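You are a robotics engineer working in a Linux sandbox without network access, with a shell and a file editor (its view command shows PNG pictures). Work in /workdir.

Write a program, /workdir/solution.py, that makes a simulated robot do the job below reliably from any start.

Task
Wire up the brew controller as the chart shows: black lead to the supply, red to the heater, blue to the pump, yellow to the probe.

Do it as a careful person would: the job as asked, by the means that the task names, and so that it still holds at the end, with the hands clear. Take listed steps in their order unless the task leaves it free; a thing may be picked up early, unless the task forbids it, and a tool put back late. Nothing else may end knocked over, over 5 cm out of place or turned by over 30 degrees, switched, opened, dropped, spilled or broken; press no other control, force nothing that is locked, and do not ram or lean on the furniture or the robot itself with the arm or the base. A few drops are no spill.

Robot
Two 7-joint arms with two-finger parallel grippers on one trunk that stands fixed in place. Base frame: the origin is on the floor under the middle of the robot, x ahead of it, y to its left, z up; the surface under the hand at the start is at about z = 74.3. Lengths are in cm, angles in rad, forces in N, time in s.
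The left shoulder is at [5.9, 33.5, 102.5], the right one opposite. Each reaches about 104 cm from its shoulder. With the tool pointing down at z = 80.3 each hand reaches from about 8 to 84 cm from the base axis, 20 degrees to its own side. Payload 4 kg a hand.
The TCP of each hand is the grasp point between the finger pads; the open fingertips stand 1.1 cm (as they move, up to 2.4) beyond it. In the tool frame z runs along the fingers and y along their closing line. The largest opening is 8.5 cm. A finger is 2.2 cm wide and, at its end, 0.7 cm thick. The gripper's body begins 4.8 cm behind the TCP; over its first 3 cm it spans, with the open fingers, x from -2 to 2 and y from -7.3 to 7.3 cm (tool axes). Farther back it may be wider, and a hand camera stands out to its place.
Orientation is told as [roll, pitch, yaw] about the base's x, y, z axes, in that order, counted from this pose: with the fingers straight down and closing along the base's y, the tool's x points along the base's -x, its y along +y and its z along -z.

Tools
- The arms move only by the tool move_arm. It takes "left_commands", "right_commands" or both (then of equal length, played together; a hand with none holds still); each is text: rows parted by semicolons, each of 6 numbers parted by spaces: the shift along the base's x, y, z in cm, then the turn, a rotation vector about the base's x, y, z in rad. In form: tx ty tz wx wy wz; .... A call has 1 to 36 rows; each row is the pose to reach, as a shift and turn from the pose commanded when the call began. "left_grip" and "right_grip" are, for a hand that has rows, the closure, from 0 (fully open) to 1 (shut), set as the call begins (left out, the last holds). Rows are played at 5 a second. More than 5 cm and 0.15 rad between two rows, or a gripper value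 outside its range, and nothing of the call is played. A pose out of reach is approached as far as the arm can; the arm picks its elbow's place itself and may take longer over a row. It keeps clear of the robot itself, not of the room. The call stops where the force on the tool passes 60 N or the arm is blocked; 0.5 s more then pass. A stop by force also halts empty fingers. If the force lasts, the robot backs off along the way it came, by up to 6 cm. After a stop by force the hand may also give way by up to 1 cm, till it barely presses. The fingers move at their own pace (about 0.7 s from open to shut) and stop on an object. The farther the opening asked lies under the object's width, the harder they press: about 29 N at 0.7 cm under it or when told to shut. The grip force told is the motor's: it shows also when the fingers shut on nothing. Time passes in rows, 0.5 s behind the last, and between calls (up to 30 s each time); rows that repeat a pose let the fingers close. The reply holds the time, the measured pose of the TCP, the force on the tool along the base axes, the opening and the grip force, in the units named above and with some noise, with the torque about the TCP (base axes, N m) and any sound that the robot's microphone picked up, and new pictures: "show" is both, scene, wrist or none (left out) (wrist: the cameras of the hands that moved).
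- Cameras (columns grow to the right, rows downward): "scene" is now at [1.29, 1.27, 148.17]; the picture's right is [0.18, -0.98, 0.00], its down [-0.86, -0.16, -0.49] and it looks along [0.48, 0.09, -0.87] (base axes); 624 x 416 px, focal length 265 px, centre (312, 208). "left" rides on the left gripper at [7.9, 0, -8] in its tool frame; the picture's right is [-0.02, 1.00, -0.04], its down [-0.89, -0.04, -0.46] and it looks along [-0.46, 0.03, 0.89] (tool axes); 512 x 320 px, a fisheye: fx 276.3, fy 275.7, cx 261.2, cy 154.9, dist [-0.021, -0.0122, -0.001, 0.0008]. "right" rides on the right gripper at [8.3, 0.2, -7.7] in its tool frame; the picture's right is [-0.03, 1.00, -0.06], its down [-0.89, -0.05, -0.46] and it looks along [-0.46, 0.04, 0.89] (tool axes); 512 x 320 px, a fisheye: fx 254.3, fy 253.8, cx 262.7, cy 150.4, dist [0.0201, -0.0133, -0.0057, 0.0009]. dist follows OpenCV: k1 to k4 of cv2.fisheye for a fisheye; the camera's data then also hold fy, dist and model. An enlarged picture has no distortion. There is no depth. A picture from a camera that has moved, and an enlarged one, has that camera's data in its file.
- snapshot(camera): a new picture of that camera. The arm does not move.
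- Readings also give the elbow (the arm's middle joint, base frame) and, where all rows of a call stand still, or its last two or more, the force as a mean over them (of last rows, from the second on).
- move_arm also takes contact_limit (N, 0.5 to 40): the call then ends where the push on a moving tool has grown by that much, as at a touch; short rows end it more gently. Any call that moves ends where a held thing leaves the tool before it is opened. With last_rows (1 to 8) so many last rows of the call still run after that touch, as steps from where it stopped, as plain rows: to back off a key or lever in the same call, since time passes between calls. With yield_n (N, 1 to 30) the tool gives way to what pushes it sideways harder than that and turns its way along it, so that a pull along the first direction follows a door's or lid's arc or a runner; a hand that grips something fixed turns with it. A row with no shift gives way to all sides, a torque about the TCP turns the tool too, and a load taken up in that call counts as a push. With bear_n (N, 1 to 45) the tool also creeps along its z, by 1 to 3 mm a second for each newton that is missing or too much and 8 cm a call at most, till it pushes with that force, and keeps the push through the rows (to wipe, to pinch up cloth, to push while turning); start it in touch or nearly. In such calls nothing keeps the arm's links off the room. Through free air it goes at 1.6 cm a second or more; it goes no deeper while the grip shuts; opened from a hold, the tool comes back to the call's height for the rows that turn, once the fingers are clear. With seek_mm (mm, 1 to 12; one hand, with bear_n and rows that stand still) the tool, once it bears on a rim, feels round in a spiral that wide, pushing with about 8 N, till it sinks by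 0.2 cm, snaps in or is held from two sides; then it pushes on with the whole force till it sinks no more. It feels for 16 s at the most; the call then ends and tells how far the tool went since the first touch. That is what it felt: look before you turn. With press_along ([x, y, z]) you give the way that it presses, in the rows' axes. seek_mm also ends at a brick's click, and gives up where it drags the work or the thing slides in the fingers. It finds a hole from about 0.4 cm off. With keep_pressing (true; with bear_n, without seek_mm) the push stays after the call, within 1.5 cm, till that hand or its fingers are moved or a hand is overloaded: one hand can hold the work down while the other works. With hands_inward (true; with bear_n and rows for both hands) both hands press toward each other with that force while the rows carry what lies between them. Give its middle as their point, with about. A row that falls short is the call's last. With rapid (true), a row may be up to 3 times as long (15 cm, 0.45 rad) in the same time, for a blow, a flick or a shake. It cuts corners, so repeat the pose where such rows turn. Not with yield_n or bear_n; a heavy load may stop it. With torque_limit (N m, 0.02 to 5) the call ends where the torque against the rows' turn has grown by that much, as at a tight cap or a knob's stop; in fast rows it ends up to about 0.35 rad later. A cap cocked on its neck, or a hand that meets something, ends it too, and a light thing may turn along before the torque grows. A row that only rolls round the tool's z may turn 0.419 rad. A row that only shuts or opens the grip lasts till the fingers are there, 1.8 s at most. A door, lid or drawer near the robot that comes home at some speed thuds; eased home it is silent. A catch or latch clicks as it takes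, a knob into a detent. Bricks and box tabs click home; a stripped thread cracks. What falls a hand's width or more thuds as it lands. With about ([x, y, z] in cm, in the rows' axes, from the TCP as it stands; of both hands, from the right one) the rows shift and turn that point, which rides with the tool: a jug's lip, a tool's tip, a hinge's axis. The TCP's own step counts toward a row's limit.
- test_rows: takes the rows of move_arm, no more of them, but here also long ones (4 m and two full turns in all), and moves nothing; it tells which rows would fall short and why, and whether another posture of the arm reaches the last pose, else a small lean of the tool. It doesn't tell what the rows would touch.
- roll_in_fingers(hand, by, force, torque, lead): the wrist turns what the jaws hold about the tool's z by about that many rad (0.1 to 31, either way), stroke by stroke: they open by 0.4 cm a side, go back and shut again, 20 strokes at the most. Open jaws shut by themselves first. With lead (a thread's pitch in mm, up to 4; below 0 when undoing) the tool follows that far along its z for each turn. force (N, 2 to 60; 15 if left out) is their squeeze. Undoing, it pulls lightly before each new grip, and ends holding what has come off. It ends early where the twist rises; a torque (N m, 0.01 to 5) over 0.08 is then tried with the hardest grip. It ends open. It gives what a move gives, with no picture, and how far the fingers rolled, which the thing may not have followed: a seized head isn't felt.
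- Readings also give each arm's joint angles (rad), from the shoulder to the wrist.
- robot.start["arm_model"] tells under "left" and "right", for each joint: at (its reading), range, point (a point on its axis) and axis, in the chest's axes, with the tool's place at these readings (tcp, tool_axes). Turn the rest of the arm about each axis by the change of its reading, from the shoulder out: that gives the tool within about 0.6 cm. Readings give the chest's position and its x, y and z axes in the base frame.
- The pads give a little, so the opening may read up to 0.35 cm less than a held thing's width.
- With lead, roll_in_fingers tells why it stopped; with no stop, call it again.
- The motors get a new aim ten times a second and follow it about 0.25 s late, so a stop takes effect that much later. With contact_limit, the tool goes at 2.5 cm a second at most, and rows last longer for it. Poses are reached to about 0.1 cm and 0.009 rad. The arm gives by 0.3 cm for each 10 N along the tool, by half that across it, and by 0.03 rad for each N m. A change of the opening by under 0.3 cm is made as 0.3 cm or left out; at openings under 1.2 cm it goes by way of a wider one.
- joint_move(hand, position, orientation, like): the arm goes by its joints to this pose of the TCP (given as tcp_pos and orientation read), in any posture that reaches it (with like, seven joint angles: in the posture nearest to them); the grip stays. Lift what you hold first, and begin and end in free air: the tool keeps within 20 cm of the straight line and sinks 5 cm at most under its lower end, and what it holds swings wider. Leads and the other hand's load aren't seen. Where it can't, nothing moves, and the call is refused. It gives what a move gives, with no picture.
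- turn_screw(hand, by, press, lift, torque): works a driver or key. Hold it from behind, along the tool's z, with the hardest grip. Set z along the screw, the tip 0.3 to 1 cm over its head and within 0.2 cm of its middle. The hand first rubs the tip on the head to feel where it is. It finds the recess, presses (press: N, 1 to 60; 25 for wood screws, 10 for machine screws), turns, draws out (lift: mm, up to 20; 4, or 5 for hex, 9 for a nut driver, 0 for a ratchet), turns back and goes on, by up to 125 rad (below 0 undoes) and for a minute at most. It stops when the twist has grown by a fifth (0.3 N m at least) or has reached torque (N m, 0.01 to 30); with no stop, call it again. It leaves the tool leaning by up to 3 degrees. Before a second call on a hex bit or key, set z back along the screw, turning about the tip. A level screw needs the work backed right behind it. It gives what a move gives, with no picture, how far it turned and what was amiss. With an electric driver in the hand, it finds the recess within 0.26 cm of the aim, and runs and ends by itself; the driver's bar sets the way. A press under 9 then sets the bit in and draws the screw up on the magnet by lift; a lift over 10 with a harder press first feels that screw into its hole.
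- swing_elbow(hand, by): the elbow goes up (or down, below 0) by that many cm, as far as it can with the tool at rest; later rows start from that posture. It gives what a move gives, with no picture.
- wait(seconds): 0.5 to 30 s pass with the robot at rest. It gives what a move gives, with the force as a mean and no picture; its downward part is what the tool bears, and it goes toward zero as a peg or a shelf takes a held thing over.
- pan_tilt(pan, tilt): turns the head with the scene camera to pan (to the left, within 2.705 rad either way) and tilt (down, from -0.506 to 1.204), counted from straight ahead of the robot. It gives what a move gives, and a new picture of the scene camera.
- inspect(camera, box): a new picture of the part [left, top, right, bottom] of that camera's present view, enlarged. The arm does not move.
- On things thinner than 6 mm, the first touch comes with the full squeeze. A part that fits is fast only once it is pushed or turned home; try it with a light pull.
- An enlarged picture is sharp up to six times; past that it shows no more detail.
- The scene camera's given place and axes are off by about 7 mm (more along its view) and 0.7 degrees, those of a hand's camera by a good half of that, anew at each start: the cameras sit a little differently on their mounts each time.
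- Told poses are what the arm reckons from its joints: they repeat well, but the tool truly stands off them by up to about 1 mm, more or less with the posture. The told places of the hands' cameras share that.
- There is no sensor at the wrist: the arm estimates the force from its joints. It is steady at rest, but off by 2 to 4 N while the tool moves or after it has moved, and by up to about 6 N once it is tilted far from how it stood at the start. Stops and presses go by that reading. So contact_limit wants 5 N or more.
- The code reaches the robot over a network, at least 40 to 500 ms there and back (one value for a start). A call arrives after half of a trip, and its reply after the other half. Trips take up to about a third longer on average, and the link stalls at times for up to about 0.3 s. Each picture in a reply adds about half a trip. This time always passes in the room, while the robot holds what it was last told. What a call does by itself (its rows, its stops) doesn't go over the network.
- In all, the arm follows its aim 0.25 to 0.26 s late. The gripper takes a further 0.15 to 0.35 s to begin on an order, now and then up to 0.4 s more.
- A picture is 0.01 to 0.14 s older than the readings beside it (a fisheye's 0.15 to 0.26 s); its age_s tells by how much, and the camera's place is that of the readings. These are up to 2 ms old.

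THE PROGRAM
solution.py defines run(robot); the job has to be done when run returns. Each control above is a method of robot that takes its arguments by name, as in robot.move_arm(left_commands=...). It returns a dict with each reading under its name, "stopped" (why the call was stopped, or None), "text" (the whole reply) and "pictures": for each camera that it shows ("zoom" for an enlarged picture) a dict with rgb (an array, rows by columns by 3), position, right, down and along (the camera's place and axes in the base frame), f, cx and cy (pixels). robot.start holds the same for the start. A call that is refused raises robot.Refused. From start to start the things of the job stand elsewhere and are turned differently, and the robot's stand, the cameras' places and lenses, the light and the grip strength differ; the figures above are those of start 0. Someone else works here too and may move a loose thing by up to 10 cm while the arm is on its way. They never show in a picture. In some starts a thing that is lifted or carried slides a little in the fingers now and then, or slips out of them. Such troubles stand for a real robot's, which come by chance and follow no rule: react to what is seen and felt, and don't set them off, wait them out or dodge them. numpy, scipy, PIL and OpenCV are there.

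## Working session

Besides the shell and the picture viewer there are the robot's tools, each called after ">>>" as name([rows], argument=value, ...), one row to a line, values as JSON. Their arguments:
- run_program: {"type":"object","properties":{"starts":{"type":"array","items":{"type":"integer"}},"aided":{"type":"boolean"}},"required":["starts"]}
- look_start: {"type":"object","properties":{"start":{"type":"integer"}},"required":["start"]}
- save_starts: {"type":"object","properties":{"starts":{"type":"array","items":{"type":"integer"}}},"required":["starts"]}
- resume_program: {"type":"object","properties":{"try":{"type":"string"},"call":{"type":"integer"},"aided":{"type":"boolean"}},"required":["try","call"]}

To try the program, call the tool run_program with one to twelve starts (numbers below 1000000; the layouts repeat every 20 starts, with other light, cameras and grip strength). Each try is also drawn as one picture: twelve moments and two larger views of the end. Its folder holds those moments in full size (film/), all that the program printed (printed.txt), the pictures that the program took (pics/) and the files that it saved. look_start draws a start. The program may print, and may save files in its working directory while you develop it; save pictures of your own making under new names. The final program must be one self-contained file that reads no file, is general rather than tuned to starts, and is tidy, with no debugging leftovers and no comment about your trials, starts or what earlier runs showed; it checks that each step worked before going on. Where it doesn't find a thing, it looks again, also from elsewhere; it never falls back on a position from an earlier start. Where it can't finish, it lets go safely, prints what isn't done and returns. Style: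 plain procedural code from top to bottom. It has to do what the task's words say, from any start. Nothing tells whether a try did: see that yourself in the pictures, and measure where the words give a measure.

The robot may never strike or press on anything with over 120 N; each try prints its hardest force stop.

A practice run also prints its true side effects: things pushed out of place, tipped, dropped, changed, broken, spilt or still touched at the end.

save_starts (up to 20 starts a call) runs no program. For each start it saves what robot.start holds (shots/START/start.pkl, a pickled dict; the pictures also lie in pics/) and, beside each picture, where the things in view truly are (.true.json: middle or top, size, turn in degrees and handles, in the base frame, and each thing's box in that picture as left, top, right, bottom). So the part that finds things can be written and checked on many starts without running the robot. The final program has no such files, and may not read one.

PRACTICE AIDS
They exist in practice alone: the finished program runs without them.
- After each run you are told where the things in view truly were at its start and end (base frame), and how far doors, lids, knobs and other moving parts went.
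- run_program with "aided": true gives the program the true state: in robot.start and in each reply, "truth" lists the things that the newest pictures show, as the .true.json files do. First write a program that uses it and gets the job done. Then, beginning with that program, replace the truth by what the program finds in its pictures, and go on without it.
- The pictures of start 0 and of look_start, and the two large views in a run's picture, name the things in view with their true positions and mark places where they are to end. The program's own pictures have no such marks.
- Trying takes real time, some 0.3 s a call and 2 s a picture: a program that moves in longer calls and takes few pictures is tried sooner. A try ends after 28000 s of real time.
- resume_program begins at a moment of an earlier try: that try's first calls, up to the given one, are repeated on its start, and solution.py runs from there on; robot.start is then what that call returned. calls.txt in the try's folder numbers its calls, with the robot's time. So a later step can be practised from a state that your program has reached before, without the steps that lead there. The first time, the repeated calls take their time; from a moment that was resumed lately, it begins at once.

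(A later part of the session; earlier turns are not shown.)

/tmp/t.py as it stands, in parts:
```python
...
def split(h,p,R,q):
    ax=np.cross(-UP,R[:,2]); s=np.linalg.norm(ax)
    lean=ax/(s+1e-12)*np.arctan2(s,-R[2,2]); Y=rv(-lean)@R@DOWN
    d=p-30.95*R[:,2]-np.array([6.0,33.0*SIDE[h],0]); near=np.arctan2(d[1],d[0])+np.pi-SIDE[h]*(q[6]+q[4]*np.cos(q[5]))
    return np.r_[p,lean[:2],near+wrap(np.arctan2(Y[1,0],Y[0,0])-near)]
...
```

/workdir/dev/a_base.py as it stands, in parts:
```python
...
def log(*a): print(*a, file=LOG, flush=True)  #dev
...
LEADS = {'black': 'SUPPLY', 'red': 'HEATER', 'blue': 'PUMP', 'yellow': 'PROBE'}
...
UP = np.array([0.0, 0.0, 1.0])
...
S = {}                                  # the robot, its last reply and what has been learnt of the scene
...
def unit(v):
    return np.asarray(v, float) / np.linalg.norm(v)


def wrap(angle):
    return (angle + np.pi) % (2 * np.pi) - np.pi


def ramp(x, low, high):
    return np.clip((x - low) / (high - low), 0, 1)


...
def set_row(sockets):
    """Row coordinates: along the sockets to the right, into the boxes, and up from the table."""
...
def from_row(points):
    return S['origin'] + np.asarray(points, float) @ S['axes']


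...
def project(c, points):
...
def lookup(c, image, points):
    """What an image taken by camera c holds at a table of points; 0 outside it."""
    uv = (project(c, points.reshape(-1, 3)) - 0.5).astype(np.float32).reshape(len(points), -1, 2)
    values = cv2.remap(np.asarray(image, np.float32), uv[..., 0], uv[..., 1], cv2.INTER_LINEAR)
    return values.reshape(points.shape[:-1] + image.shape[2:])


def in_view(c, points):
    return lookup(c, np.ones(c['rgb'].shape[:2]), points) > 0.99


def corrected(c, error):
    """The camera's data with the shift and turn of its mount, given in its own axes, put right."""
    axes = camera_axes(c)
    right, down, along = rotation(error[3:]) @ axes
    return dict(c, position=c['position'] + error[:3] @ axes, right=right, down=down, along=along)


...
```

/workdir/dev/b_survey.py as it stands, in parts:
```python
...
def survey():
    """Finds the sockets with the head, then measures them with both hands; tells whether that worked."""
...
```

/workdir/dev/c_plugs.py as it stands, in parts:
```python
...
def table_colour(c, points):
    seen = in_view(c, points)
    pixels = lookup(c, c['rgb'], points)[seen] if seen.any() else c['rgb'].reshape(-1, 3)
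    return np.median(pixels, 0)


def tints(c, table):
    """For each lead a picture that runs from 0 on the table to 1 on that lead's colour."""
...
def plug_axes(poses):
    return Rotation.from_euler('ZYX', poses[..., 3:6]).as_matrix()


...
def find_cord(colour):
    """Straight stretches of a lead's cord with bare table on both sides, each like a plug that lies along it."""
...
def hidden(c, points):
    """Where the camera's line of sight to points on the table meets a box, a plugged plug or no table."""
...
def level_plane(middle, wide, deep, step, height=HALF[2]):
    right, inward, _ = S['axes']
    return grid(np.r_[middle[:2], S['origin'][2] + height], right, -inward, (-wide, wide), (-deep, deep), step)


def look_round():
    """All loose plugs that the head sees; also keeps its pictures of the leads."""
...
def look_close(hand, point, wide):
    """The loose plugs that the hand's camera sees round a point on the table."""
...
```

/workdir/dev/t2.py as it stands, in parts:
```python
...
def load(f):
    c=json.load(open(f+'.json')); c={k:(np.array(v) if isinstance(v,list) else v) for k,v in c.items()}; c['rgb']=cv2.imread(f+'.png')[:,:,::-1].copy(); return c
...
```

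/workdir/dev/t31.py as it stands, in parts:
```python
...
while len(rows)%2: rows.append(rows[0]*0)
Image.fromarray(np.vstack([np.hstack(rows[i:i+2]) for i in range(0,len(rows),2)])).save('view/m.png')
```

>>> run_program(starts=[200,201,202,203,204,205,206,207,208,209,210,211], aided=true)

```text
start 200: the program ran to its end; ended at 57 s after 21 calls; force stops 0; side effects: none; picture: runs/031_start200/film.png
truly, at the start (base frame, cm): black lead middle [74.0, -19.9, 74.6]; black plug middle [60.2, -20.9, 75.1], turned -69.0 degrees; black plug middle [62.5, -24.0, 75.1], turned -93.0 degrees; red lead middle [39.8, 42.9, 74.6]; red plug middle [49.9, 52.9, 75.1], turned -49.0 degrees; red plug middle [50.4, 48.3, 75.1], turned -43.0 degrees; blue lead middle [52.6, 31.1, 74.6]; blue plug middle [43.3, 26.8, 75.1], turned -96.0 degrees; blue plug middle [45.8, 21.2, 75.1], turned -99.0 degrees; yellow lead middle [63.3, -40.9, 74.6]; yellow plug middle [73.9, -30.5, 75.1], turned -58.0 degrees; yellow plug middle [75.6, -38.3, 75.1], turned -54.0 degrees; wiring chart middle [88.2, 13.6, 99.7], turned -77.0 degrees
truly, at the end (base frame, cm): black lead middle [74.0, -19.9, 74.6]; black plug middle [60.2, -20.9, 75.1], turned -69.0 degrees; black plug middle [62.5, -24.0, 75.1], turned -93.0 degrees; red lead middle [39.8, 42.9, 74.6]; red plug middle [49.9, 52.9, 75.1], turned -49.0 degrees; red plug middle [50.4, 48.3, 75.1], turned -43.0 degrees; blue lead middle [52.6, 31.1, 74.6]; blue plug middle [43.3, 26.8, 75.1], turned -96.0 degrees; blue plug middle [45.8, 21.2, 75.1], turned -99.0 degrees; yellow lead middle [63.3, -40.9, 74.6]; yellow plug middle [73.9, -30.5, 75.1], turned -58.0 degrees; yellow plug middle [75.6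, -38.3, 75.1], turned -54.0 degrees; wiring chart middle [88.2, 13.6, 99.7], turned -77.0 degrees
True 0.38

start 201: the program ran to its end; ended at 54 s after 21 calls; force stops 0; side effects: none; picture: runs/031_start201/film.png
truly, at the start (base frame, cm): black lead middle [48.9, -42.3, 74.9]; black plug middle [41.8, -30.3, 75.4], turned -129.0 degrees; black plug middle [37.4, -37.1, 75.4], turned -106.0 degrees; red lead middle [57.6, 16.5, 74.9]; red plug middle [71.3, 16.9, 75.4], turned -86.0 degrees; red plug middle [69.1, 11.3, 75.4], turned -87.0 degrees; blue lead middle [65.0, 9.1, 75.1]; blue plug middle [55.3, 10.5, 75.4], turned -121.0 degrees; blue plug middle [51.6, 10.6, 75.4], turned -142.0 degrees; yellow lead middle [52.3, -67.2, 74.9]; yellow plug middle [63.3, -57.2, 75.4], turned -55.0 degrees; yellow plug middle [66.0, -69.9, 75.4], turned -82.0 degrees
truly, at the end (base frame, cm): black lead middle [48.9, -42.3, 74.9]; black plug middle [41.8, -30.3, 75.4], turned -129.0 degrees; black plug middle [37.4, -37.1, 75.4], turned -106.0 degrees; red lead middle [57.6, 16.5, 74.9]; red plug middle [71.3, 16.9, 75.4], turned -86.0 degrees; red plug middle [69.1, 11.3, 75.4], turned -87.0 degrees; blue lead middle [65.0, 9.1, 75.1]; blue plug middle [55.3, 10.5, 75.4], turned -121.0 degrees; blue plug middle [51.6, 10.6, 75.4], turned -142.0 degrees; yellow lead middle [52.3, -67.2, 74.9]; yellow plug middle [63.3, -57.2, 75.4], turned -55.0 degrees; yellow plug middle [66.0, -69.9, 75.4], turned -82.0 degrees; wiring chart middle [86.9, -24.9, 99.1], turned -100.0 degrees
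True 0.35

start 202: the program ran to its end; ended at 61 s after 19 calls; force stops 0; side effects: none; picture: runs/031_start202/film.png
truly, at the start (base frame, cm): black lead middle [57.4, -39.4, 73.6]; black plug middle [46.0, -33.9, 74.0], turned -99.0 degrees; black plug middle [43.9, -38.1, 74.0], turned -97.0 degrees; red lead middle [64.8, 34.4, 73.6]; red plug middle [78.5, 35.8, 74.0], turned -89.0 degrees; red plug middle [76.9, 32.8, 74.0], turned -77.0 degrees; blue lead middle [59.5, 18.9, 73.6]; blue plug middle [48.4, 19.9, 74.0], turned -107.0 degrees; blue plug middle [49.7, 9.0, 74.0], turned -74.0 degrees; yellow lead middle [50.4, -53.9, 73.6]; yellow plug middle [62.9, -47.0, 74.0], turned -69.0 degrees; yellow plug middle [63.0, -53.1, 74.0], turned -65.0 degrees
truly, at the end (base frame, cm): black lead middle [57.4, -39.4, 73.6]; black plug middle [46.0, -33.9, 74.0], turned -99.0 degrees; black plug middle [43.9, -38.1, 74.0], turned -97.0 degrees; red lead middle [64.8, 34.4, 73.6]; blue lead middle [59.5, 18.9, 73.6]; blue plug middle [48.4, 19.9, 74.0], turned -107.0 degrees; blue plug middle [49.7, 9.0, 74.0], turned -74.0 degrees; yellow lead middle [50.4, -53.9, 73.6]; yellow plug middle [62.9, -47.0, 74.0], turned -69.0 degrees; yellow plug middle [63.0, -53.1, 74.0], turned -65.0 degrees; wiring chart middle [84.6, -7.9, 97.1], turned -90.0 degrees
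True 0.39

start 203: the program ran to its end; ended at 59 s after 21 calls; force stops 0; side effects: none; picture: runs/031_start203/film.png
truly, at the start (base frame, cm): black lead middle [59.6, -39.5, 74.1]; black plug middle [50.4, -31.2, 74.6], turned -97.0 degrees; black plug middle [46.1, -37.4, 74.6], turned -91.0 degrees; red lead middle [63.1, 35.7, 74.2]; red plug middle [75.7, 41.5, 74.6], turned -74.0 degrees; red plug middle [75.6, 36.6, 74.6], turned -71.0 degrees; blue lead middle [58.2, 27.2, 74.2]; blue plug middle [46.6, 22.1, 74.6], turned -53.0 degrees; blue plug middle [48.2, 17.7, 74.6], turned -55.0 degrees; yellow lead middle [39.7, -45.1, 73.5]; yellow plug middle [53.5, -44.9, 74.6], turned -111.0 degrees; yellow plug middle [50.1, -55.4, 74.6], turned -113.0 degrees
truly, at the end (base frame, cm): black lead middle [59.6, -39.5, 74.1]; black plug middle [50.4, -31.2, 74.6], turned -97.0 degrees; black plug middle [46.1, -37.4, 74.6], turned -91.0 degrees; red lead middle [63.1, 35.7, 74.2]; red plug middle [75.7, 41.5, 74.6], turned -74.0 degrees; blue lead middle [58.2, 27.2, 74.2]; blue plug middle [46.6, 22.1, 74.6], turned -53.0 degrees; blue plug middle [48.2, 17.7, 74.6], turned -55.0 degrees; yellow lead middle [39.7, -45.1, 73.5]; yellow plug middle [53.5, -44.9, 74.6], turned -111.0 degrees; yellow plug middle [50.1, -55.4, 74.6], turned -113.0 degrees
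True 0.35

start 204: the program ran to its end; ended at 57 s after 21 calls; force stops 0; side effects: none; picture: runs/031_start204/film.png
truly, at the start (base frame, cm): black lead middle [63.0, -30.1, 73.6]; black plug middle [49.7, -29.0, 74.1], turned -79.0 degrees; black plug middle [51.0, -36.9, 74.1], turned -67.0 degrees; red lead middle [62.3, 48.3, 73.6]; red plug middle [76.9, 47.4, 74.1], turned -103.0 degrees; red plug middle [71.7, 39.6, 74.1], turned -111.0 degrees; blue lead middle [61.6, 28.0, 73.6]; blue plug middle [48.9, 28.9, 74.1], turned -96.0 degrees; blue plug middle [51.4, 18.1, 74.1], turned -74.0 degrees; yellow lead middle [52.7, -47.8, 73.6]; yellow plug middle [65.1, -44.9, 74.1], turned -90.0 degrees; yellow plug middle [66.5, -49.5, 74.1], turned -103.0 degrees
truly, at the end (base frame, cm): black lead middle [63.0, -30.1, 73.6]; black plug middle [49.7, -29.0, 74.1], turned -79.0 degrees; black plug middle [51.0, -36.9, 74.1], turned -67.0 degrees; red lead middle [62.3, 48.3, 73.6]; red plug middle [76.9, 47.4, 74.1], turned -103.0 degrees; red plug middle [71.7, 39.6, 74.1], turned -111.0 degrees; blue lead middle [61.6, 28.0, 73.6]; blue plug middle [48.9, 28.9, 74.1], turned -96.0 degrees; blue plug middle [51.4, 18.1, 74.1], turned -74.0 degrees; yellow lead middle [52.7, -47.8, 73.6]; yellow plug middle [65.1, -44.9, 74.1], turned -90.0 degrees; yellow plug middle [66.5, -49.5, 74.1], turned -103.0 degrees; wiring chart middle [88.6, 1.5, 99.0], turned -84.0 degrees
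True 0.36

start 205: the program ran to its end; ended at 55 s after 18 calls; force stops 0; side effects: none; picture: runs/031_start205/film.png
truly, at the start (base frame, cm): black lead middle [85.3, -28.8, 74.3]; black plug middle [71.3, -25.6, 74.8], turned -75.0 degrees; black plug middle [74.1, -35.4, 74.8], turned -63.0 degrees; red lead middle [56.9, 51.9, 74.4]; red plug middle [63.8, 42.3, 74.9], turned -150.0 degrees; red plug middle [67.5, 43.7, 74.8], turned -153.0 degrees; blue lead middle [65.8, 34.6, 74.4]; blue plug middle [50.8, 36.6, 74.8], turned -78.0 degrees; blue plug middle [57.8, 23.9, 74.8], turned -76.0 degrees; yellow lead middle [73.9, -47.0, 74.4]; yellow plug middle [87.9, -44.8, 74.8], turned -85.0 degrees; yellow plug middle [86.2, -48.9, 74.8], turned -81.0 degrees
truly, at the end (base frame, cm): black lead middle [85.3, -28.8, 74.3]; black plug middle [71.3, -25.6, 74.8], turned -75.0 degrees; black plug middle [74.1, -35.4, 74.8], turned -63.0 degrees; red lead middle [56.9, 51.9, 74.4]; red plug middle [63.8, 42.3, 74.9], turned -150.0 degrees; red plug middle [67.5, 43.7, 74.8], turned -153.0 degrees; blue lead middle [65.8, 34.6, 74.4]; blue plug middle [50.8, 36.6, 74.8], turned -78.0 degrees; blue plug middle [57.8, 23.9, 74.8], turned -76.0 degrees; yellow lead middle [73.9, -47.0, 74.4]; yellow plug middle [87.9, -44.8, 74.8], turned -85.0 degrees; yellow plug middle [86.2, -48.9, 74.8], turned -81.0 degrees; wiring chart middle [95.6, 2.5, 99.3], turned -85.0 degrees
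True 0.36

start 206: the program ran to its end; ended at 50 s after 20 calls; force stops 0; side effects: none; picture: runs/031_start206/film.png
truly, at the start (base frame, cm): black lead middle [53.2, -29.7, 74.5]; black plug middle [44.7, -18.3, 75.0], turned -129.0 degrees; black plug middle [39.1, -31.2, 75.0], turned -86.0 degrees; red lead middle [58.4, 35.6, 74.5]; red plug middle [70.2, 40.5, 75.0], turned -60.0 degrees; red plug middle [71.6, 29.9, 75.0], turned -106.0 degrees; blue lead middle [70.4, 21.9, 74.5]; blue plug middle [59.8, 24.3, 75.0], turned -121.0 degrees; blue plug middle [57.3, 20.0, 75.0], turned -121.0 degrees; yellow lead middle [50.6, -41.5, 74.5]; yellow plug middle [62.3, -40.8, 75.0], turned -122.0 degrees; yellow plug middle [63.5, -49.3, 75.0], turned -122.0 degrees
truly, at the end (base frame, cm): black lead middle [53.2, -29.7, 74.5]; black plug middle [44.7, -18.3, 75.0], turned -129.0 degrees; black plug middle [39.1, -31.2, 75.0], turned -86.0 degrees; red lead middle [58.4, 35.6, 74.5]; red plug middle [70.2, 40.5, 75.0], turned -60.0 degrees; red plug middle [71.6, 29.9, 75.0], turned -106.0 degrees; blue lead middle [70.4, 21.9, 74.5]; blue plug middle [59.8, 24.3, 75.0], turned -121.0 degrees; blue plug middle [57.3, 20.0, 75.0], turned -121.0 degrees; yellow lead middle [50.6, -41.5, 74.5]; yellow plug middle [62.3, -40.8, 75.0], turned -122.0 degrees; yellow plug middle [63.5, -49.3, 75.0], turned -122.0 degrees; wiring chart middle [89.0, -9.4, 98.3], turned -102.0 degrees
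True 0.4

start 207: the program ran to its end; ended at 55 s after 20 calls; force stops 0; side effects: none; picture: runs/031_start207/film.png
truly, at the start (base frame, cm): black lead middle [71.6, -32.4, 74.4]; black plug middle [58.7, -32.3, 74.9], turned -79.0 degrees; black plug middle [58.7, -35.2, 74.9], turned -87.0 degrees; red lead middle [57.2, 42.3, 74.4]; red plug middle [66.8, 43.6, 74.9], turned -117.0 degrees; red plug middle [72.1, 38.1, 74.9], turned -100.0 degrees; blue lead middle [78.0, 32.8, 74.4]; blue plug middle [65.1, 28.9, 74.9], turned -67.0 degrees; blue plug middle [68.5, 23.6, 74.9], turned -55.0 degrees; yellow lead middle [49.7, -36.6, 74.4]; yellow plug middle [63.8, -37.5, 74.9], turned -99.0 degrees; yellow plug middle [57.9, -47.9, 74.9], turned -138.0 degrees
truly, at the end (base frame, cm): black lead middle [71.6, -32.4, 74.4]; black plug middle [58.7, -32.3, 74.9], turned -79.0 degrees; black plug middle [58.7, -35.2, 74.9], turned -87.0 degrees; red lead middle [57.2, 42.3, 74.4]; red plug middle [66.8, 43.6, 74.9], turned -117.0 degrees; red plug middle [72.1, 38.1, 74.9], turned -100.0 degrees; blue lead middle [78.0, 32.8, 74.4]; blue plug middle [65.1, 28.9, 74.9], turned -67.0 degrees; blue plug middle [68.5, 23.6, 74.9], turned -55.0 degrees; yellow lead middle [49.7, -36.6, 74.4]; yellow plug middle [63.8, -37.5, 74.9], turned -99.0 degrees; yellow plug middle [57.9, -47.9, 74.9], turned -138.0 degrees; wiring chart middle [89.4, -8.2, 98.1], turned -98.0 degrees
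True 0.43

start 208: the program ran to its end; ended at 49 s after 18 calls; force stops 0; side effects: none; picture: runs/031_start208/film.png
truly, at the start (base frame, cm): black lead middle [65.7, -31.2, 75.1]; black plug middle [59.7, -18.2, 75.6], turned -105.0 degrees; black plug middle [51.9, -32.0, 75.6], turned -86.0 degrees; red lead middle [64.4, 41.8, 75.1]; red plug middle [75.9, 43.8, 75.6], turned -105.0 degrees; red plug middle [78.4, 37.8, 75.6], turned -103.0 degrees; blue lead middle [84.6, 23.2, 75.1]; blue plug middle [73.3, 26.6, 75.6], turned -93.0 degrees; blue plug middle [70.6, 24.1, 75.6], turned -111.0 degrees; yellow lead middle [56.9, -55.3, 75.1]; yellow plug middle [63.1, -43.7, 75.6], turned -50.0 degrees; yellow plug middle [70.9, -50.6, 75.6], turned -58.0 degrees
truly, at the end (base frame, cm): black lead middle [65.7, -31.2, 75.1]; black plug middle [59.7, -18.2, 75.6], turned -105.0 degrees; black plug middle [51.9, -32.0, 75.6], turned -86.0 degrees; red lead middle [64.4, 41.8, 75.1]; red plug middle [75.9, 43.8, 75.6], turned -105.0 degrees; red plug middle [78.4, 37.8, 75.6], turned -103.0 degrees; blue lead middle [84.6, 23.2, 75.1]; blue plug middle [73.3, 26.6, 75.6], turned -93.0 degrees; blue plug middle [70.6, 24.1, 75.6], turned -111.0 degrees; yellow lead middle [56.9, -55.3, 75.1]; yellow plug middle [63.1, -43.7, 75.6], turned -50.0 degrees; yellow plug middle [70.9, -50.6, 75.6], turned -58.0 degrees; wiring chart middle [98.0, -7.5, 99.8], turned -95.0 degrees
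True 0.42

start 209: the program ran to its end; ended at 53 s after 20 calls; force stops 0; side effects: none; picture: runs/031_start209/film.png
truly, at the start (base frame, cm): black lead middle [60.1, -37.8, 73.4]; black plug middle [49.5, -30.6, 73.8], turned -89.0 degrees; black plug middle [46.4, -36.6, 73.8], turned -102.0 degrees; red lead middle [63.0, 35.0, 73.3]; red plug middle [75.7, 35.0, 73.8], turned -94.0 degrees; red plug middle [75.9, 31.3, 73.8], turned -102.0 degrees; blue lead middle [75.0, 25.9, 73.3]; blue plug middle [61.9, 28.7, 73.8], turned -87.0 degrees; blue plug middle [62.2, 23.7, 73.8], turned -87.0 degrees; yellow lead middle [40.2, -45.1, 73.3]; yellow plug middle [52.5, -46.0, 73.8], turned -109.0 degrees; yellow plug middle [53.6, -49.1, 73.8], turned -95.0 degrees; wiring chart middle [89.3, -15.0, 97.9], turned -103.0 degrees
truly, at the end (base frame, cm): black lead middle [60.1, -37.8, 73.4]; black plug middle [49.5, -30.6, 73.8], turned -89.0 degrees; black plug middle [46.4, -36.6, 73.8], turned -102.0 degrees; red lead middle [63.0, 35.0, 73.3]; red plug middle [75.9, 31.3, 73.8], turned -102.0 degrees; blue lead middle [75.0, 25.9, 73.3]; blue plug middle [61.9, 28.7, 73.8], turned -87.0 degrees; blue plug middle [62.2, 23.7, 73.8], turned -87.0 degrees; yellow lead middle [40.2, -45.1, 73.3]; yellow plug middle [52.5, -46.0, 73.8], turned -109.0 degrees; yellow plug middle [53.6, -49.1, 73.8], turned -95.0 degrees
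True 0.42

start 210: the program ran to its end; ended at 62 s after 21 calls; force stops 0; side effects: none; picture: runs/031_start210/film.png
truly, at the start (base frame, cm): black lead middle [64.3, -33.9, 73.4]; black plug middle [52.4, -25.7, 73.8], turned -116.0 degrees; black plug middle [51.1, -39.8, 73.8], turned -86.0 degrees; red lead middle [47.3, 39.3, 73.4]; red plug middle [59.4, 42.5, 73.8], turned -82.0 degrees; red plug middle [60.6, 40.7, 73.8], turned -82.0 degrees; blue lead middle [48.5, 30.3, 73.4]; blue plug middle [37.8, 21.7, 73.8], turned -42.0 degrees; blue plug middle [44.8, 17.5, 73.8], turned -19.0 degrees; yellow lead middle [58.5, -47.7, 73.4]; yellow plug middle [69.2, -41.1, 73.8], turned -79.0 degrees; yellow plug middle [72.4, -45.4, 73.8], turned -67.0 degrees
truly, at the end (base frame, cm): black lead middle [64.3, -33.9, 73.4]; black plug middle [52.4, -25.7, 73.8], turned -116.0 degrees; black plug middle [51.1, -39.8, 73.8], turned -86.0 degrees; red lead middle [47.3, 39.3, 73.4]; red plug middle [59.4, 42.5, 73.8], turned -82.0 degrees; red plug middle [60.6, 40.7, 73.8], turned -82.0 degrees; blue lead middle [48.5, 30.3, 73.4]; blue plug middle [37.8, 21.7, 73.8], turned -42.0 degrees; blue plug middle [44.8, 17.5, 73.8], turned -19.0 degrees; yellow lead middle [58.5, -47.7, 73.4]; yellow plug middle [69.2, -41.1, 73.8], turned -79.0 degrees; yellow plug middle [72.4, -45.4, 73.8], turned -67.0 degrees
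True 0.39

start 211: the program ran to its end; ended at 57 s after 20 calls; force stops 0; side effects: none; picture: runs/031_start211/film.png
truly, at the start (base frame, cm): black lead middle [70.9, -14.8, 74.2]; black plug middle [59.4, -8.2, 74.7], turned -111.0 degrees; black plug middle [59.1, -10.1, 74.7], turned -114.0 degrees; red lead middle [35.5, 47.6, 74.2]; red plug middle [32.7, 60.9, 74.7], turned 6.0 degrees; red plug middle [44.3, 57.4, 74.7], turned -81.0 degrees; blue lead middle [61.6, 52.8, 74.2]; blue plug middle [50.0, 49.3, 74.7], turned -45.0 degrees; blue plug middle [50.1, 44.8, 74.7], turned -64.0 degrees; yellow lead middle [69.0, -33.3, 74.2]; yellow plug middle [73.5, -21.7, 74.7], turned -39.0 degrees; yellow plug middle [79.4, -23.4, 74.7], turned -58.0 degrees
truly, at the end (base frame, cm): black lead middle [70.9, -14.8, 74.2]; black plug middle [59.4, -8.2, 74.7], turned -111.0 degrees; black plug middle [59.1, -10.1, 74.7], turned -114.0 degrees; red lead middle [35.5, 47.6, 74.2]; red plug middle [32.7, 60.9, 74.7], turned 6.0 degrees; red plug middle [44.3, 57.4, 74.7], turned -81.0 degrees; blue lead middle [61.6, 52.8, 74.2]; blue plug middle [50.0, 49.3, 74.7], turned -45.0 degrees; blue plug middle [50.1, 44.8, 74.7], turned -64.0 degrees; yellow lead middle [69.0, -33.3, 74.2]; yellow plug middle [73.5, -21.7, 74.7], turned -39.0 degrees; yellow plug middle [79.4, -23.4, 74.7], turned -58.0 degrees; wiring chart middle [82.8, 24.7, 97.7], turned -76.0 degrees
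True 0.38
```

```bash
cd /workdir && ./build >/dev/null; python3 - <<'E'
import pickle
d=pickle.load(open('/workdir/data/3.pkl','rb'))
print([type(x) for x in d['close'][0]] if isinstance(d['close'][0],tuple) else d['close'][0].keys(), d['tiles'][0].keys() if isinstance(d['tiles'][0],dict) else type(d['tiles'][0]), d['cal'], d['table'])
for t in d['tiles']: print(t['rgb'].shape, t['f'], t['position'])
for c in d['close']: print([x if not isinstance(x,dict) else (x.get('f'), x['rgb'].shape if 'rgb' in x else x.get('name')) for x in c] if isinstance(c,tuple) else {k:(v if not isinstance(v,dict) else v.get('f')) for k,v in c.items()})
E
sed -n 1,40p dev/t17.py | cut -c1-220
```

```text
[<class 'str'>, <class 'dict'>, <class 'dict'>, <class 'dict'>] dict_keys(['position', 'right', 'down', 'along', 'f', 'cx', 'cy', 'age_s', 'rgb']) {'left': array([-1.22172336e-01,  4.99183071e-01,  4.37933464e-01, -2.72120794e-03,
        1.05217423e-02, -1.54326518e-04]), 'right': array([ 0.03768208, -0.16838892, -1.25381778,  0.00170314,  0.00163972,
       -0.00184665]), 'scene': array([-0.1925126 ,  0.32997957,  0.24265197,  0.01496884,  0.00856954,
       -0.00387472])} 73.8
(416, 624, 3) 881.3 [ 2.5900e+00 -2.0000e-02  1.4951e+02]
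(416, 624, 3) 901.8 [ 2.5900e+00 -2.0000e-02  1.4951e+02]
(416, 624, 3) 885.8 [ 2.5900e+00 -2.0000e-02  1.4951e+02]
['left', (None, 'red plug'), (265.0, (320, 512, 3)), (764.3, (512, 512, 3))]
['left', (None, 'blue plug'), (265.0, (320, 512, 3)), (764.3, (512, 512, 3))]
['right', (None, 'black plug'), (277.2, (320, 512, 3)), (798.4, (512, 512, 3))]
['right', (None, 'black plug'), (277.2, (320, 512, 3)), (798.4, (512, 512, 3))]
['right', (None, 'yellow plug'), (277.2, (320, 512, 3)), (798.4, (512, 512, 3))]
['right', (None, 'yellow plug'), (277.2, (320, 512, 3)), (798.4, (512, 512, 3))]
import time
S['start']=pickle.load(open('/workdir/shots/0/start.pkl','rb')); tp=tool_pose
for L in (0,1,5,8,10,11,12,16,17):
    D=pickle.load(open(f'data/{L}.pkl','rb')); S.update(seated={}); set_row(D['sock']); out=f'{L:2d}'; t0=time.time()
    for hand,viewer in (('left','right'),('right','left')):
        out+=' '+hand[0]+':'
        for k in range(8):
            held=in_hand(GRASPS[0]); r=socket_roll(hand,held,k)
            if r is None: out+='  -  '; continue
            x=at_socket(hand,held,k,SHOWN[0],r,SHOWN[1]); tool_pose=lambda h,reply=None: tp(h,reply) if reply else (x[:3],tool_axes(x))
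            f,a=held_pose(hand,held); v=[y for y in side_views(viewer,hand,f-1.5*a[:,0])[:30] if passable(viewer,[parked(viewer),y],hull(8.5),1.5)]
            if not v: out+=' NONE'; continue
            c=S['start']['pictures'][viewer]; p0,R0=tp(viewer,S['start']); d=S['axes']@(v[0][:3]+tool_axes(v[0])@R0.T@(c['position']-p0)-f+1.5*a[:,0])
            out+=f' {d[2]:2.0f},{-d[1]:2.0f}'
    print(out,round(time.time()-t0))
```

```bash
cd /workdir && cat > dev/t32.py <<'E'
import glob,os,time
if len(sys.argv)>1 and os.path.exists(sys.argv[1]): exec(open(sys.argv[1]).read())
park=lambda h:None; keep=lambda *a:None; here=lambda h:None
def sets():
    for L in range(20):
        D=pickle.load(open(f'data/{L}.pkl','rb'))
        yield L,D,D['sock'],[corrected(t,D['cal']['scene']) for t in D['tiles']],[(corrected(c[3],D['cal'][c[0]]),np.array(c[1]['centre'])) for c in D['close']]
    for f in sorted(glob.glob('runs/031*/set.pkl')):
        n=int(f.split('start')[1].split('/')[0]); D=pickle.load(open(f'data/{n%20}.pkl','rb')); E=pickle.load(open(f,'rb'))
        yield n,D,E['sock'],E['tiles'],[(c[1],c[2]) for c in E['close']]
    for r in sorted(glob.glob('runs/030*')+glob.glob('runs/028_start1[01][1348]')):
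        n=int(r.split('start')[1]); D=pickle.load(open(f'data/{n%20}.pkl','rb')); c=pickle.load(open(sorted(glob.glob(r+'/*close.pkl'))[0],'rb'))
        yield n,D,pickle.load(open(glob.glob(r+'/*survey.pkl')[0],'rb'))[3],pickle.load(open(sorted(glob.glob(r+'/*round.pkl'))[0],'rb')),[(c[1],c[2])]
if __name__=='__main__' and 'lib' not in sys.argv:
  R={(v,k):dict(tp=[],fp=[],err=[],cord=[]) for v in ('head','close') for k in LEADS}
  for n,D,sock,tiles,close in sets():
    T=[t for t in D['truth'] if 'plug' in t['name']]
    def tally(view,plugs,want,tol):
        for t in T:
            k=t['name'].split()[0]
            m=[p for p in plugs if p['colour']==k and np.linalg.norm((p['pose'][:3]-t['centre'])[:2]-off)<tol and abs(wrap(2*(p['pose'][3]-np.radians(t['yaw']-90))))<0.8]
            for p in m: p['hit']=1
            if want(t):
                R[view,k]['tp'].append((round(float(max([p['score'] for p in m],default=0)),2),n))
                if m and n<200: R[view,k]['err'].append(np.r_[((m[0]['pose'][:3]-t['centre'])@plug_axes(m[0]['pose']))[:2],wrap(2*(m[0]['pose'][3]-np.radians(t['yaw']-90)))/2])
        for p in plugs:
            if 'hit' not in p: R[view,p['colour']]['fp'].append((round(float(p['score']),2),n))
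    set_row(sock); it=iter(tiles); zoom=lambda *a: next(it); plugs=look_round()
    ds=[min(((p['pose'][:3]-t['centre'])[:2] for t in T),key=np.linalg.norm) for p in plugs if p['score']>0.8]; off=np.median(ds,0)
    tally('head',plugs,lambda t: not hidden(tiles[0],np.array([t['centre']]))[0],1.1)
    for k in LEADS: R['head',k]['cord'].append((sum(c['score']>0.5 for c in find_cord(k)),n))
    set_row(D['sock']); off=0
    for c,point in close:
        zoom=lambda *a:c
        tally('close',look_close('left',point,7.0),lambda t: np.abs((t['centre']-point)@S['axes'].T).max()<4 and in_view(c,np.array([[t['centre']]])+[[[2,2,0],[-2,-2,0],[2,-2,0],[-2,2,0]]]).all() and not hidden(c,np.array([t['centre']]))[0],0.7 if n<200 else 1.2)
  f=lambda l:' '.join(f'{a}@{b}' for a,b in l)
  for key,r in R.items():
    e=np.array(r['err'])
    print(*key,'med',np.median([a for a,_ in r['tp']]),'low',f(sorted(r['tp'])[:9]),'| FP',f(sorted(r['fp'])[::-1][:7]),'| err',e.mean(0),e.std(0),'| cord',f(sorted(r['cord'])[:5]))
E
time ./rt dev/t32.py
```

```text
head black med 0.78 low 0.0@1 0.0@1 0.0@5 0.0@6 0.0@8 0.0@11 0.0@15 0.0@18 0.0@18 | FP 0.92@1 0.72@206 0.69@15 0.64@107 0.6@209 0.6@202 0.58@207 | err [-0.02  0.14  0.01] [0.29 0.46 0.04] | cord 0@18 1@107 1@207 3@5 3@17
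head red med 0.895 low 0.0@0 0.0@0 0.0@2 0.0@2 0.0@3 0.0@3 0.0@4 0.0@4 0.0@5 | FP 0.69@105 0.68@205 0.68@105 0.67@205 0.57@210 0.57@203 0.56@111 | err [ 0.38  0.07 -0.  ] [0.31 0.29 0.04] | cord 0@0 0@2 0@3 0@4 0@5
head blue med 0.95 low 0.0@0 0.0@4 0.0@5 0.0@12 0.0@12 0.0@13 0.0@14 0.0@16 0.0@18 | FP 0.95@0 0.75@18 0.75@18 0.65@206 0.65@6 0.64@6 0.53@118 | err [ 0.03 -0.04 -0.02] [0.46 0.29 0.03] | cord 1@18 1@19 2@118 5@5 5@15
head yellow med 0.91 low 0.0@1 0.0@1 0.0@205 0.0@205 0.0@211 0.0@211 0.76@17 0.78@115 0.8@15 | FP 0.9@211 0.9@1 0.89@205 0.89@205 0.88@1 0.87@211 0.57@103 | err [ 0.11 -0.22  0.02] [0.28 0.55 0.03] | cord 10@115 11@111 13@19 14@15 14@119
close black med 0.925 low 0.0@11 0.0@115 0.63@11 0.65@15 0.65@204 0.67@115 0.67@202 0.7@15 0.76@18 | FP 0.96@111 0.75@201 0.73@201 0.72@108 0.7@116 0.68@208 0.68@206 | err [ 0.18  0.03 -0.  ] [0.11 0.09 0.02] | cord 
close red med 0.95 low 0.8@210 0.8@210 0.82@10 0.92@18 0.93@11 0.93@203 0.94@0 0.94@4 0.94@5 | FP  | err [ 0.1  -0.01  0.  ] [0.09 0.08 0.02] | cord 
close blue med 0.95 low 0.9@18 0.93@10 0.93@19 0.94@0 0.94@1 0.94@1 0.94@1 0.94@2 0.94@4 | FP  | err [ 0.19 -0.    0.  ] [0.07 0.06 0.02] | cord 
close yellow med 0.94 low 0.91@14 0.92@5 0.93@3 0.93@11 0.93@211 0.94@0 0.94@1 0.94@1 0.94@5 | FP  | err [-0.16 -0.01 -0.  ] [0.13 0.08 0.02] | cord 
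numpy/_core/fromnumeric.py:3860: RuntimeWarning: Mean of empty slice.
  return _methods._mean(a, axis=axis, dtype=dtype,
numpy/_core/_methods.py:144: RuntimeWarning: invalid value encountered in scalar divide
  ret = ret.dtype.type(ret / rcount)

real	2m37.352s
user	4m8.153s
sys	0m0.273s
```

```bash
cd /workdir && python3 - <<'E'
s=open('dev/t32.py').read()
s=s.replace("it=iter(tiles); zoom=lambda *a: next(it); plugs=look_round()","zoom=lambda name,P: max(tiles,key=lambda c:unit(P.mean((0,1))-c['position'])@c['along']); plugs=look_round()")
s=s.replace("[0],1.1)","[0],1.7)").replace("f(sorted(r['cord'])[:5]))","f(sorted(r['cord'])[:5]))")
open('dev/t32.py','w').write(s)
E
cat > dev/t33.py <<'E'
sys.argv.append('lib'); exec(open('dev/t32.py').read())
from PIL import Image
want=[int(a) for a in sys.argv[2:] if a.isdigit()]; col=[a for a in sys.argv if a in LEADS][0]; ims=[]
for n,D,sock,tiles,close in sets():
    if n not in want: continue
    set_row(sock); T=np.mean([t['centre'] for t in D['truth'] if t['name']==col+' plug'],0)
    if 'close' in sys.argv:
        c,point=min(close,key=lambda c:np.linalg.norm(c[1]-T)); P=level_plane(point,7,7,0.07); table=table_colour(c,np.where(hidden(c,P)[...,None],c['position']+9*UP,P))
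    else:
        c=max(tiles,key=lambda c:unit(T-c['position'])@c['along']); P=level_plane(T+4*S['axes'][1],10,10,0.1)
        table=table_colour(max(tiles,key=lambda c:unit(from_row([0,5,0])-c['position'])@c['along']),level_plane(from_row([0,-10,0]),24,7,0.5))
    m=tints(c,table); L={k:lookup(c,m[k],P) for k in m}
    a=lookup(c,c['rgb'],P).astype(np.uint8); cv2.putText(a,str(n),(3,16),0,0.5,(255,255,255),1)
    b=np.clip(L['red'][...,None]*[255,0,0]+L['yellow'][...,None]*[200,200,0]+L['blue'][...,None]*[0,80,255]+L['black'][...,None]*[0,255,160],0,255)
    ims.append(np.hstack([a,b.astype(np.uint8)]))
while len(ims)%4: ims.append(ims[0]*0)
Image.fromarray(np.vstack([np.hstack(ims[i:i+4]) for i in range(0,len(ims),4)])).save('view/m.png')
E
./rt dev/t33.py - black 1 5 6 8 11 15 18 107 207 17 206 202 204 115 209 19
```

```text
(no output)
```

View /workdir/view/m.png

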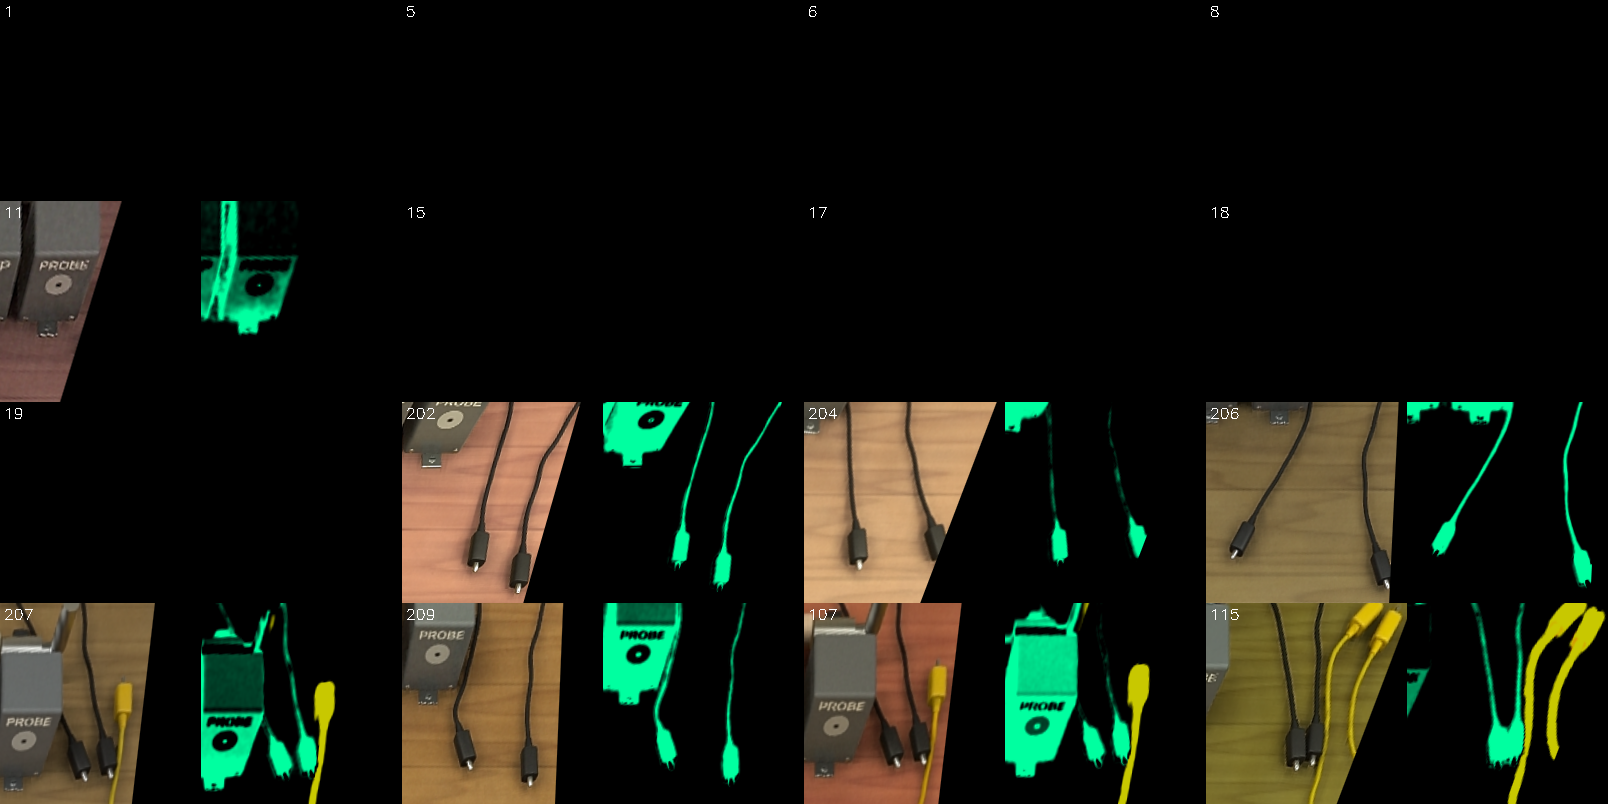

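```bash
cd /workdir && python3 - <<'E'
s=open('dev/t32.py').read()
s=s.replace("key=lambda c:unit(P.mean((0,1))-c['position'])@c['along'])","key=lambda c:-np.linalg.norm(project(c,P.mean((0,1)))[0]/c['rgb'].shape[1::-1]-0.5))")
s=s.replace("    e=np.array(r['err'])\n","    e=np.array(r['err'])\n    if not r['tp']: continue\n")
open('dev/t32.py','w').write(s)
s=open('dev/t33.py').read()
s=s.replace("key=lambda c:unit(T-c['position'])@c['along'])","key=lambda c:-np.linalg.norm(project(c,T+[0,-8,0])[0]/c['rgb'].shape[1::-1]-0.5))").replace("key=lambda c:unit(from_row([0,5,0])-c['position'])@c['along'])","key=lambda c:-np.linalg.norm(project(c,from_row([0,5,0]))[0]/c['rgb'].shape[1::-1]-0.5))")
open('dev/t33.py','w').write(s)
E
cat > dev/v1.py <<'E'
def tints(c, table):
    sharp, soft = (cv2.GaussianBlur(c['rgb'].astype(np.float32), (0, 0), blur) + 8 for blur in (0.8, 2.0))
    table = np.float32(table + 8)
    r, g, b = np.moveaxis(sharp / table, 2, 0)
    red = ramp(r - g, 0.18, 0.38)
    blue = ramp(np.log(sharp[..., 2] / sharp[..., 0]), 0.05, 0.35)
    yellow = ramp(g - b, 0.25, 0.5) * (1 - red)
    dark = ramp(sharp @ LUMA / (table @ LUMA), 0.72, 0.55)
    r, g, b = np.moveaxis(np.log(soft / table), 2, 0)
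    grey = ramp(b - r, 0.05, 0.2) * ramp(np.log(soft[..., 2] / soft[..., 0]), 0.3, 0.15) * dark
    black = dark * ndi.maximum_filter(grey, 7) * (1 - ndi.maximum_filter(np.maximum(red, blue), 7))
    return {'black': black, 'red': red, 'blue': blue, 'yellow': yellow}
LUMA=np.float32([0.3,0.59,0.11])
E
./rt dev/t33.py dev/v1.py black 1 5 6 8 11 15 18 107 207 17 206 202 204 115 209 19; (OMP_NUM_THREADS=1 ./rt dev/t32.py > /tmp/a.txt & OMP_NUM_THREADS=1 ./rt dev/t32.py dev/v1.py > /tmp/b.txt; wait); head -4 /tmp/a.txt; cat /tmp/b.txt
```

```text
head black med 0.86 low 0.0@5 0.0@11 0.0@15 0.0@105 0.0@115 0.54@204 0.6@15 0.6@204 0.61@8 | FP 0.73@206 0.63@107 0.6@209 0.59@202 0.58@207 0.58@203 0.57@201 | err [-0.01  0.14  0.01] [0.29 0.45 0.04] | cord 1@107 1@207 2@5 3@111 3@119
head red med 0.92 low 0.71@115 0.72@114 0.73@10 0.73@14 0.73@114 0.74@10 0.74@14 0.75@210 0.77@115 | FP 0.69@205 0.68@105 0.68@5 0.67@205 0.67@105 0.67@5 0.58@210 | err [ 0.21  0.03 -0.01] [0.36 0.5  0.04] | cord 8@19 9@119 10@115 12@5 12@114
head blue med 0.95 low 0.75@18 0.75@118 0.76@18 0.77@118 0.87@8 0.88@8 0.88@108 0.89@12 0.9@108 | FP 0.64@206 0.59@6 0.56@13 0.53@112 0.52@1 0.52@1 | err [ 0.04 -0.04 -0.02] [0.42 0.27 0.03] | cord 1@18 2@118 5@15 5@115 7@19
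head yellow med 0.91 low 0.78@115 0.79@115 0.81@6 0.81@17 0.81@107 0.82@6 0.82@111 0.83@15 0.84@11 | FP 0.57@103 0.56@207 0.56@116 0.56@3 0.55@117 0.55@116 0.55@18 | err [ 0.09 -0.23  0.02] [0.29 0.55 0.03] | cord 10@115 11@111 13@19 14@3 14@18
head black med 0.82 low 0.0@7 0.0@11 0.0@107 0.0@111 0.0@211 0.51@7 0.51@207 0.53@5 0.55@18 | FP 0.77@117 0.75@18 0.74@210 0.63@200 0.6@207 0.6@111 0.59@207 | err [0.01 0.1  0.01] [0.28 0.45 0.09] | cord 0@13 1@5 1@107 1@204 1@205
head red med 0.915 low 0.61@14 0.69@107 0.69@107 0.7@108 0.71@210 0.72@108 0.75@2 0.76@114 0.77@14 | FP 0.62@205 0.61@5 0.59@5 0.57@105 0.56@111 0.55@111 0.54@211 | err [0.25 0.07 0.01] [0.37 0.5  0.02] | cord 9@19 9@119 10@115 11@15 11@105
head blue med 0.95 low 0.75@18 0.75@118 0.76@18 0.77@118 0.87@8 0.88@8 0.88@108 0.9@12 0.9@108 | FP 0.64@206 0.57@6 0.56@13 0.54@112 0.53@1 0.52@118 0.52@1 | err [ 0.04 -0.04 -0.02] [0.42 0.27 0.03] | cord 2@15 2@18 2@118 3@115 8@8
head yellow med 0.92 low 0.0@208 0.5@208 0.8@4 0.8@7 0.8@116 0.81@203 0.82@4 0.82@108 0.84@108 | FP 0.56@107 0.55@17 0.55@9 0.54@209 0.54@117 0.54@115 0.54@17 | err [ 0.03 -0.25 -0.01] [0.28 0.57 0.03] | cord 0@114 2@116 6@3 7@203 11@18
close black med 0.845 low 0.0@7 0.0@11 0.0@11 0.0@15 0.0@15 0.0@19 0.0@19 0.0@115 0.0@115 | FP 0.92@111 0.86@201 0.82@200 0.73@206 0.73@116 0.71@116 0.71@4 | err [0.18 0.02 0.01] [0.16 0.08 0.03] | cord 
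close red med 0.965 low 0.81@210 0.88@210 0.94@14 0.94@204 0.94@209 0.94@209 0.95@5 0.95@11 0.95@12 | FP  | err [-0.01 -0.01  0.  ] [0.11 0.08 0.01] | cord 
close blue med 0.95 low 0.91@18 0.93@10 0.94@1 0.94@1 0.94@1 0.94@2 0.94@4 0.94@4 0.94@5 | FP  | err [ 0.19 -0.    0.  ] [0.07 0.06 0.02] | cord 
close yellow med 0.95 low 0.81@4 0.92@18 0.94@5 0.94@12 0.94@12 0.94@14 0.94@14 0.94@204 0.94@210 | FP  | err [-0.2  -0.01  0.  ] [0.12 0.09 0.01] | cord 
```

View /workdir/view/m.png

```text
The path /workdir/view/m.png does not exist. Please provide a valid path.
```

```bash
cd /workdir && cat rt; ./rt dev/t33.py dev/v1.py black 7 5 13 8 11 15 18 107 207 117 206 202 204 115 210 19
```

```text
#!/bin/bash
# rt script.py args : run a dev script with the dev library in front
cd /workdir; f=$1; shift; rm -f view/m.png
(echo "import sys; sys.path.insert(0,'/workdir')"; cat $(cat dev/LIB) $f) > /tmp/t_$$.py; python3 /tmp/t_$$.py "$@"; rm /tmp/t_$$.py
```

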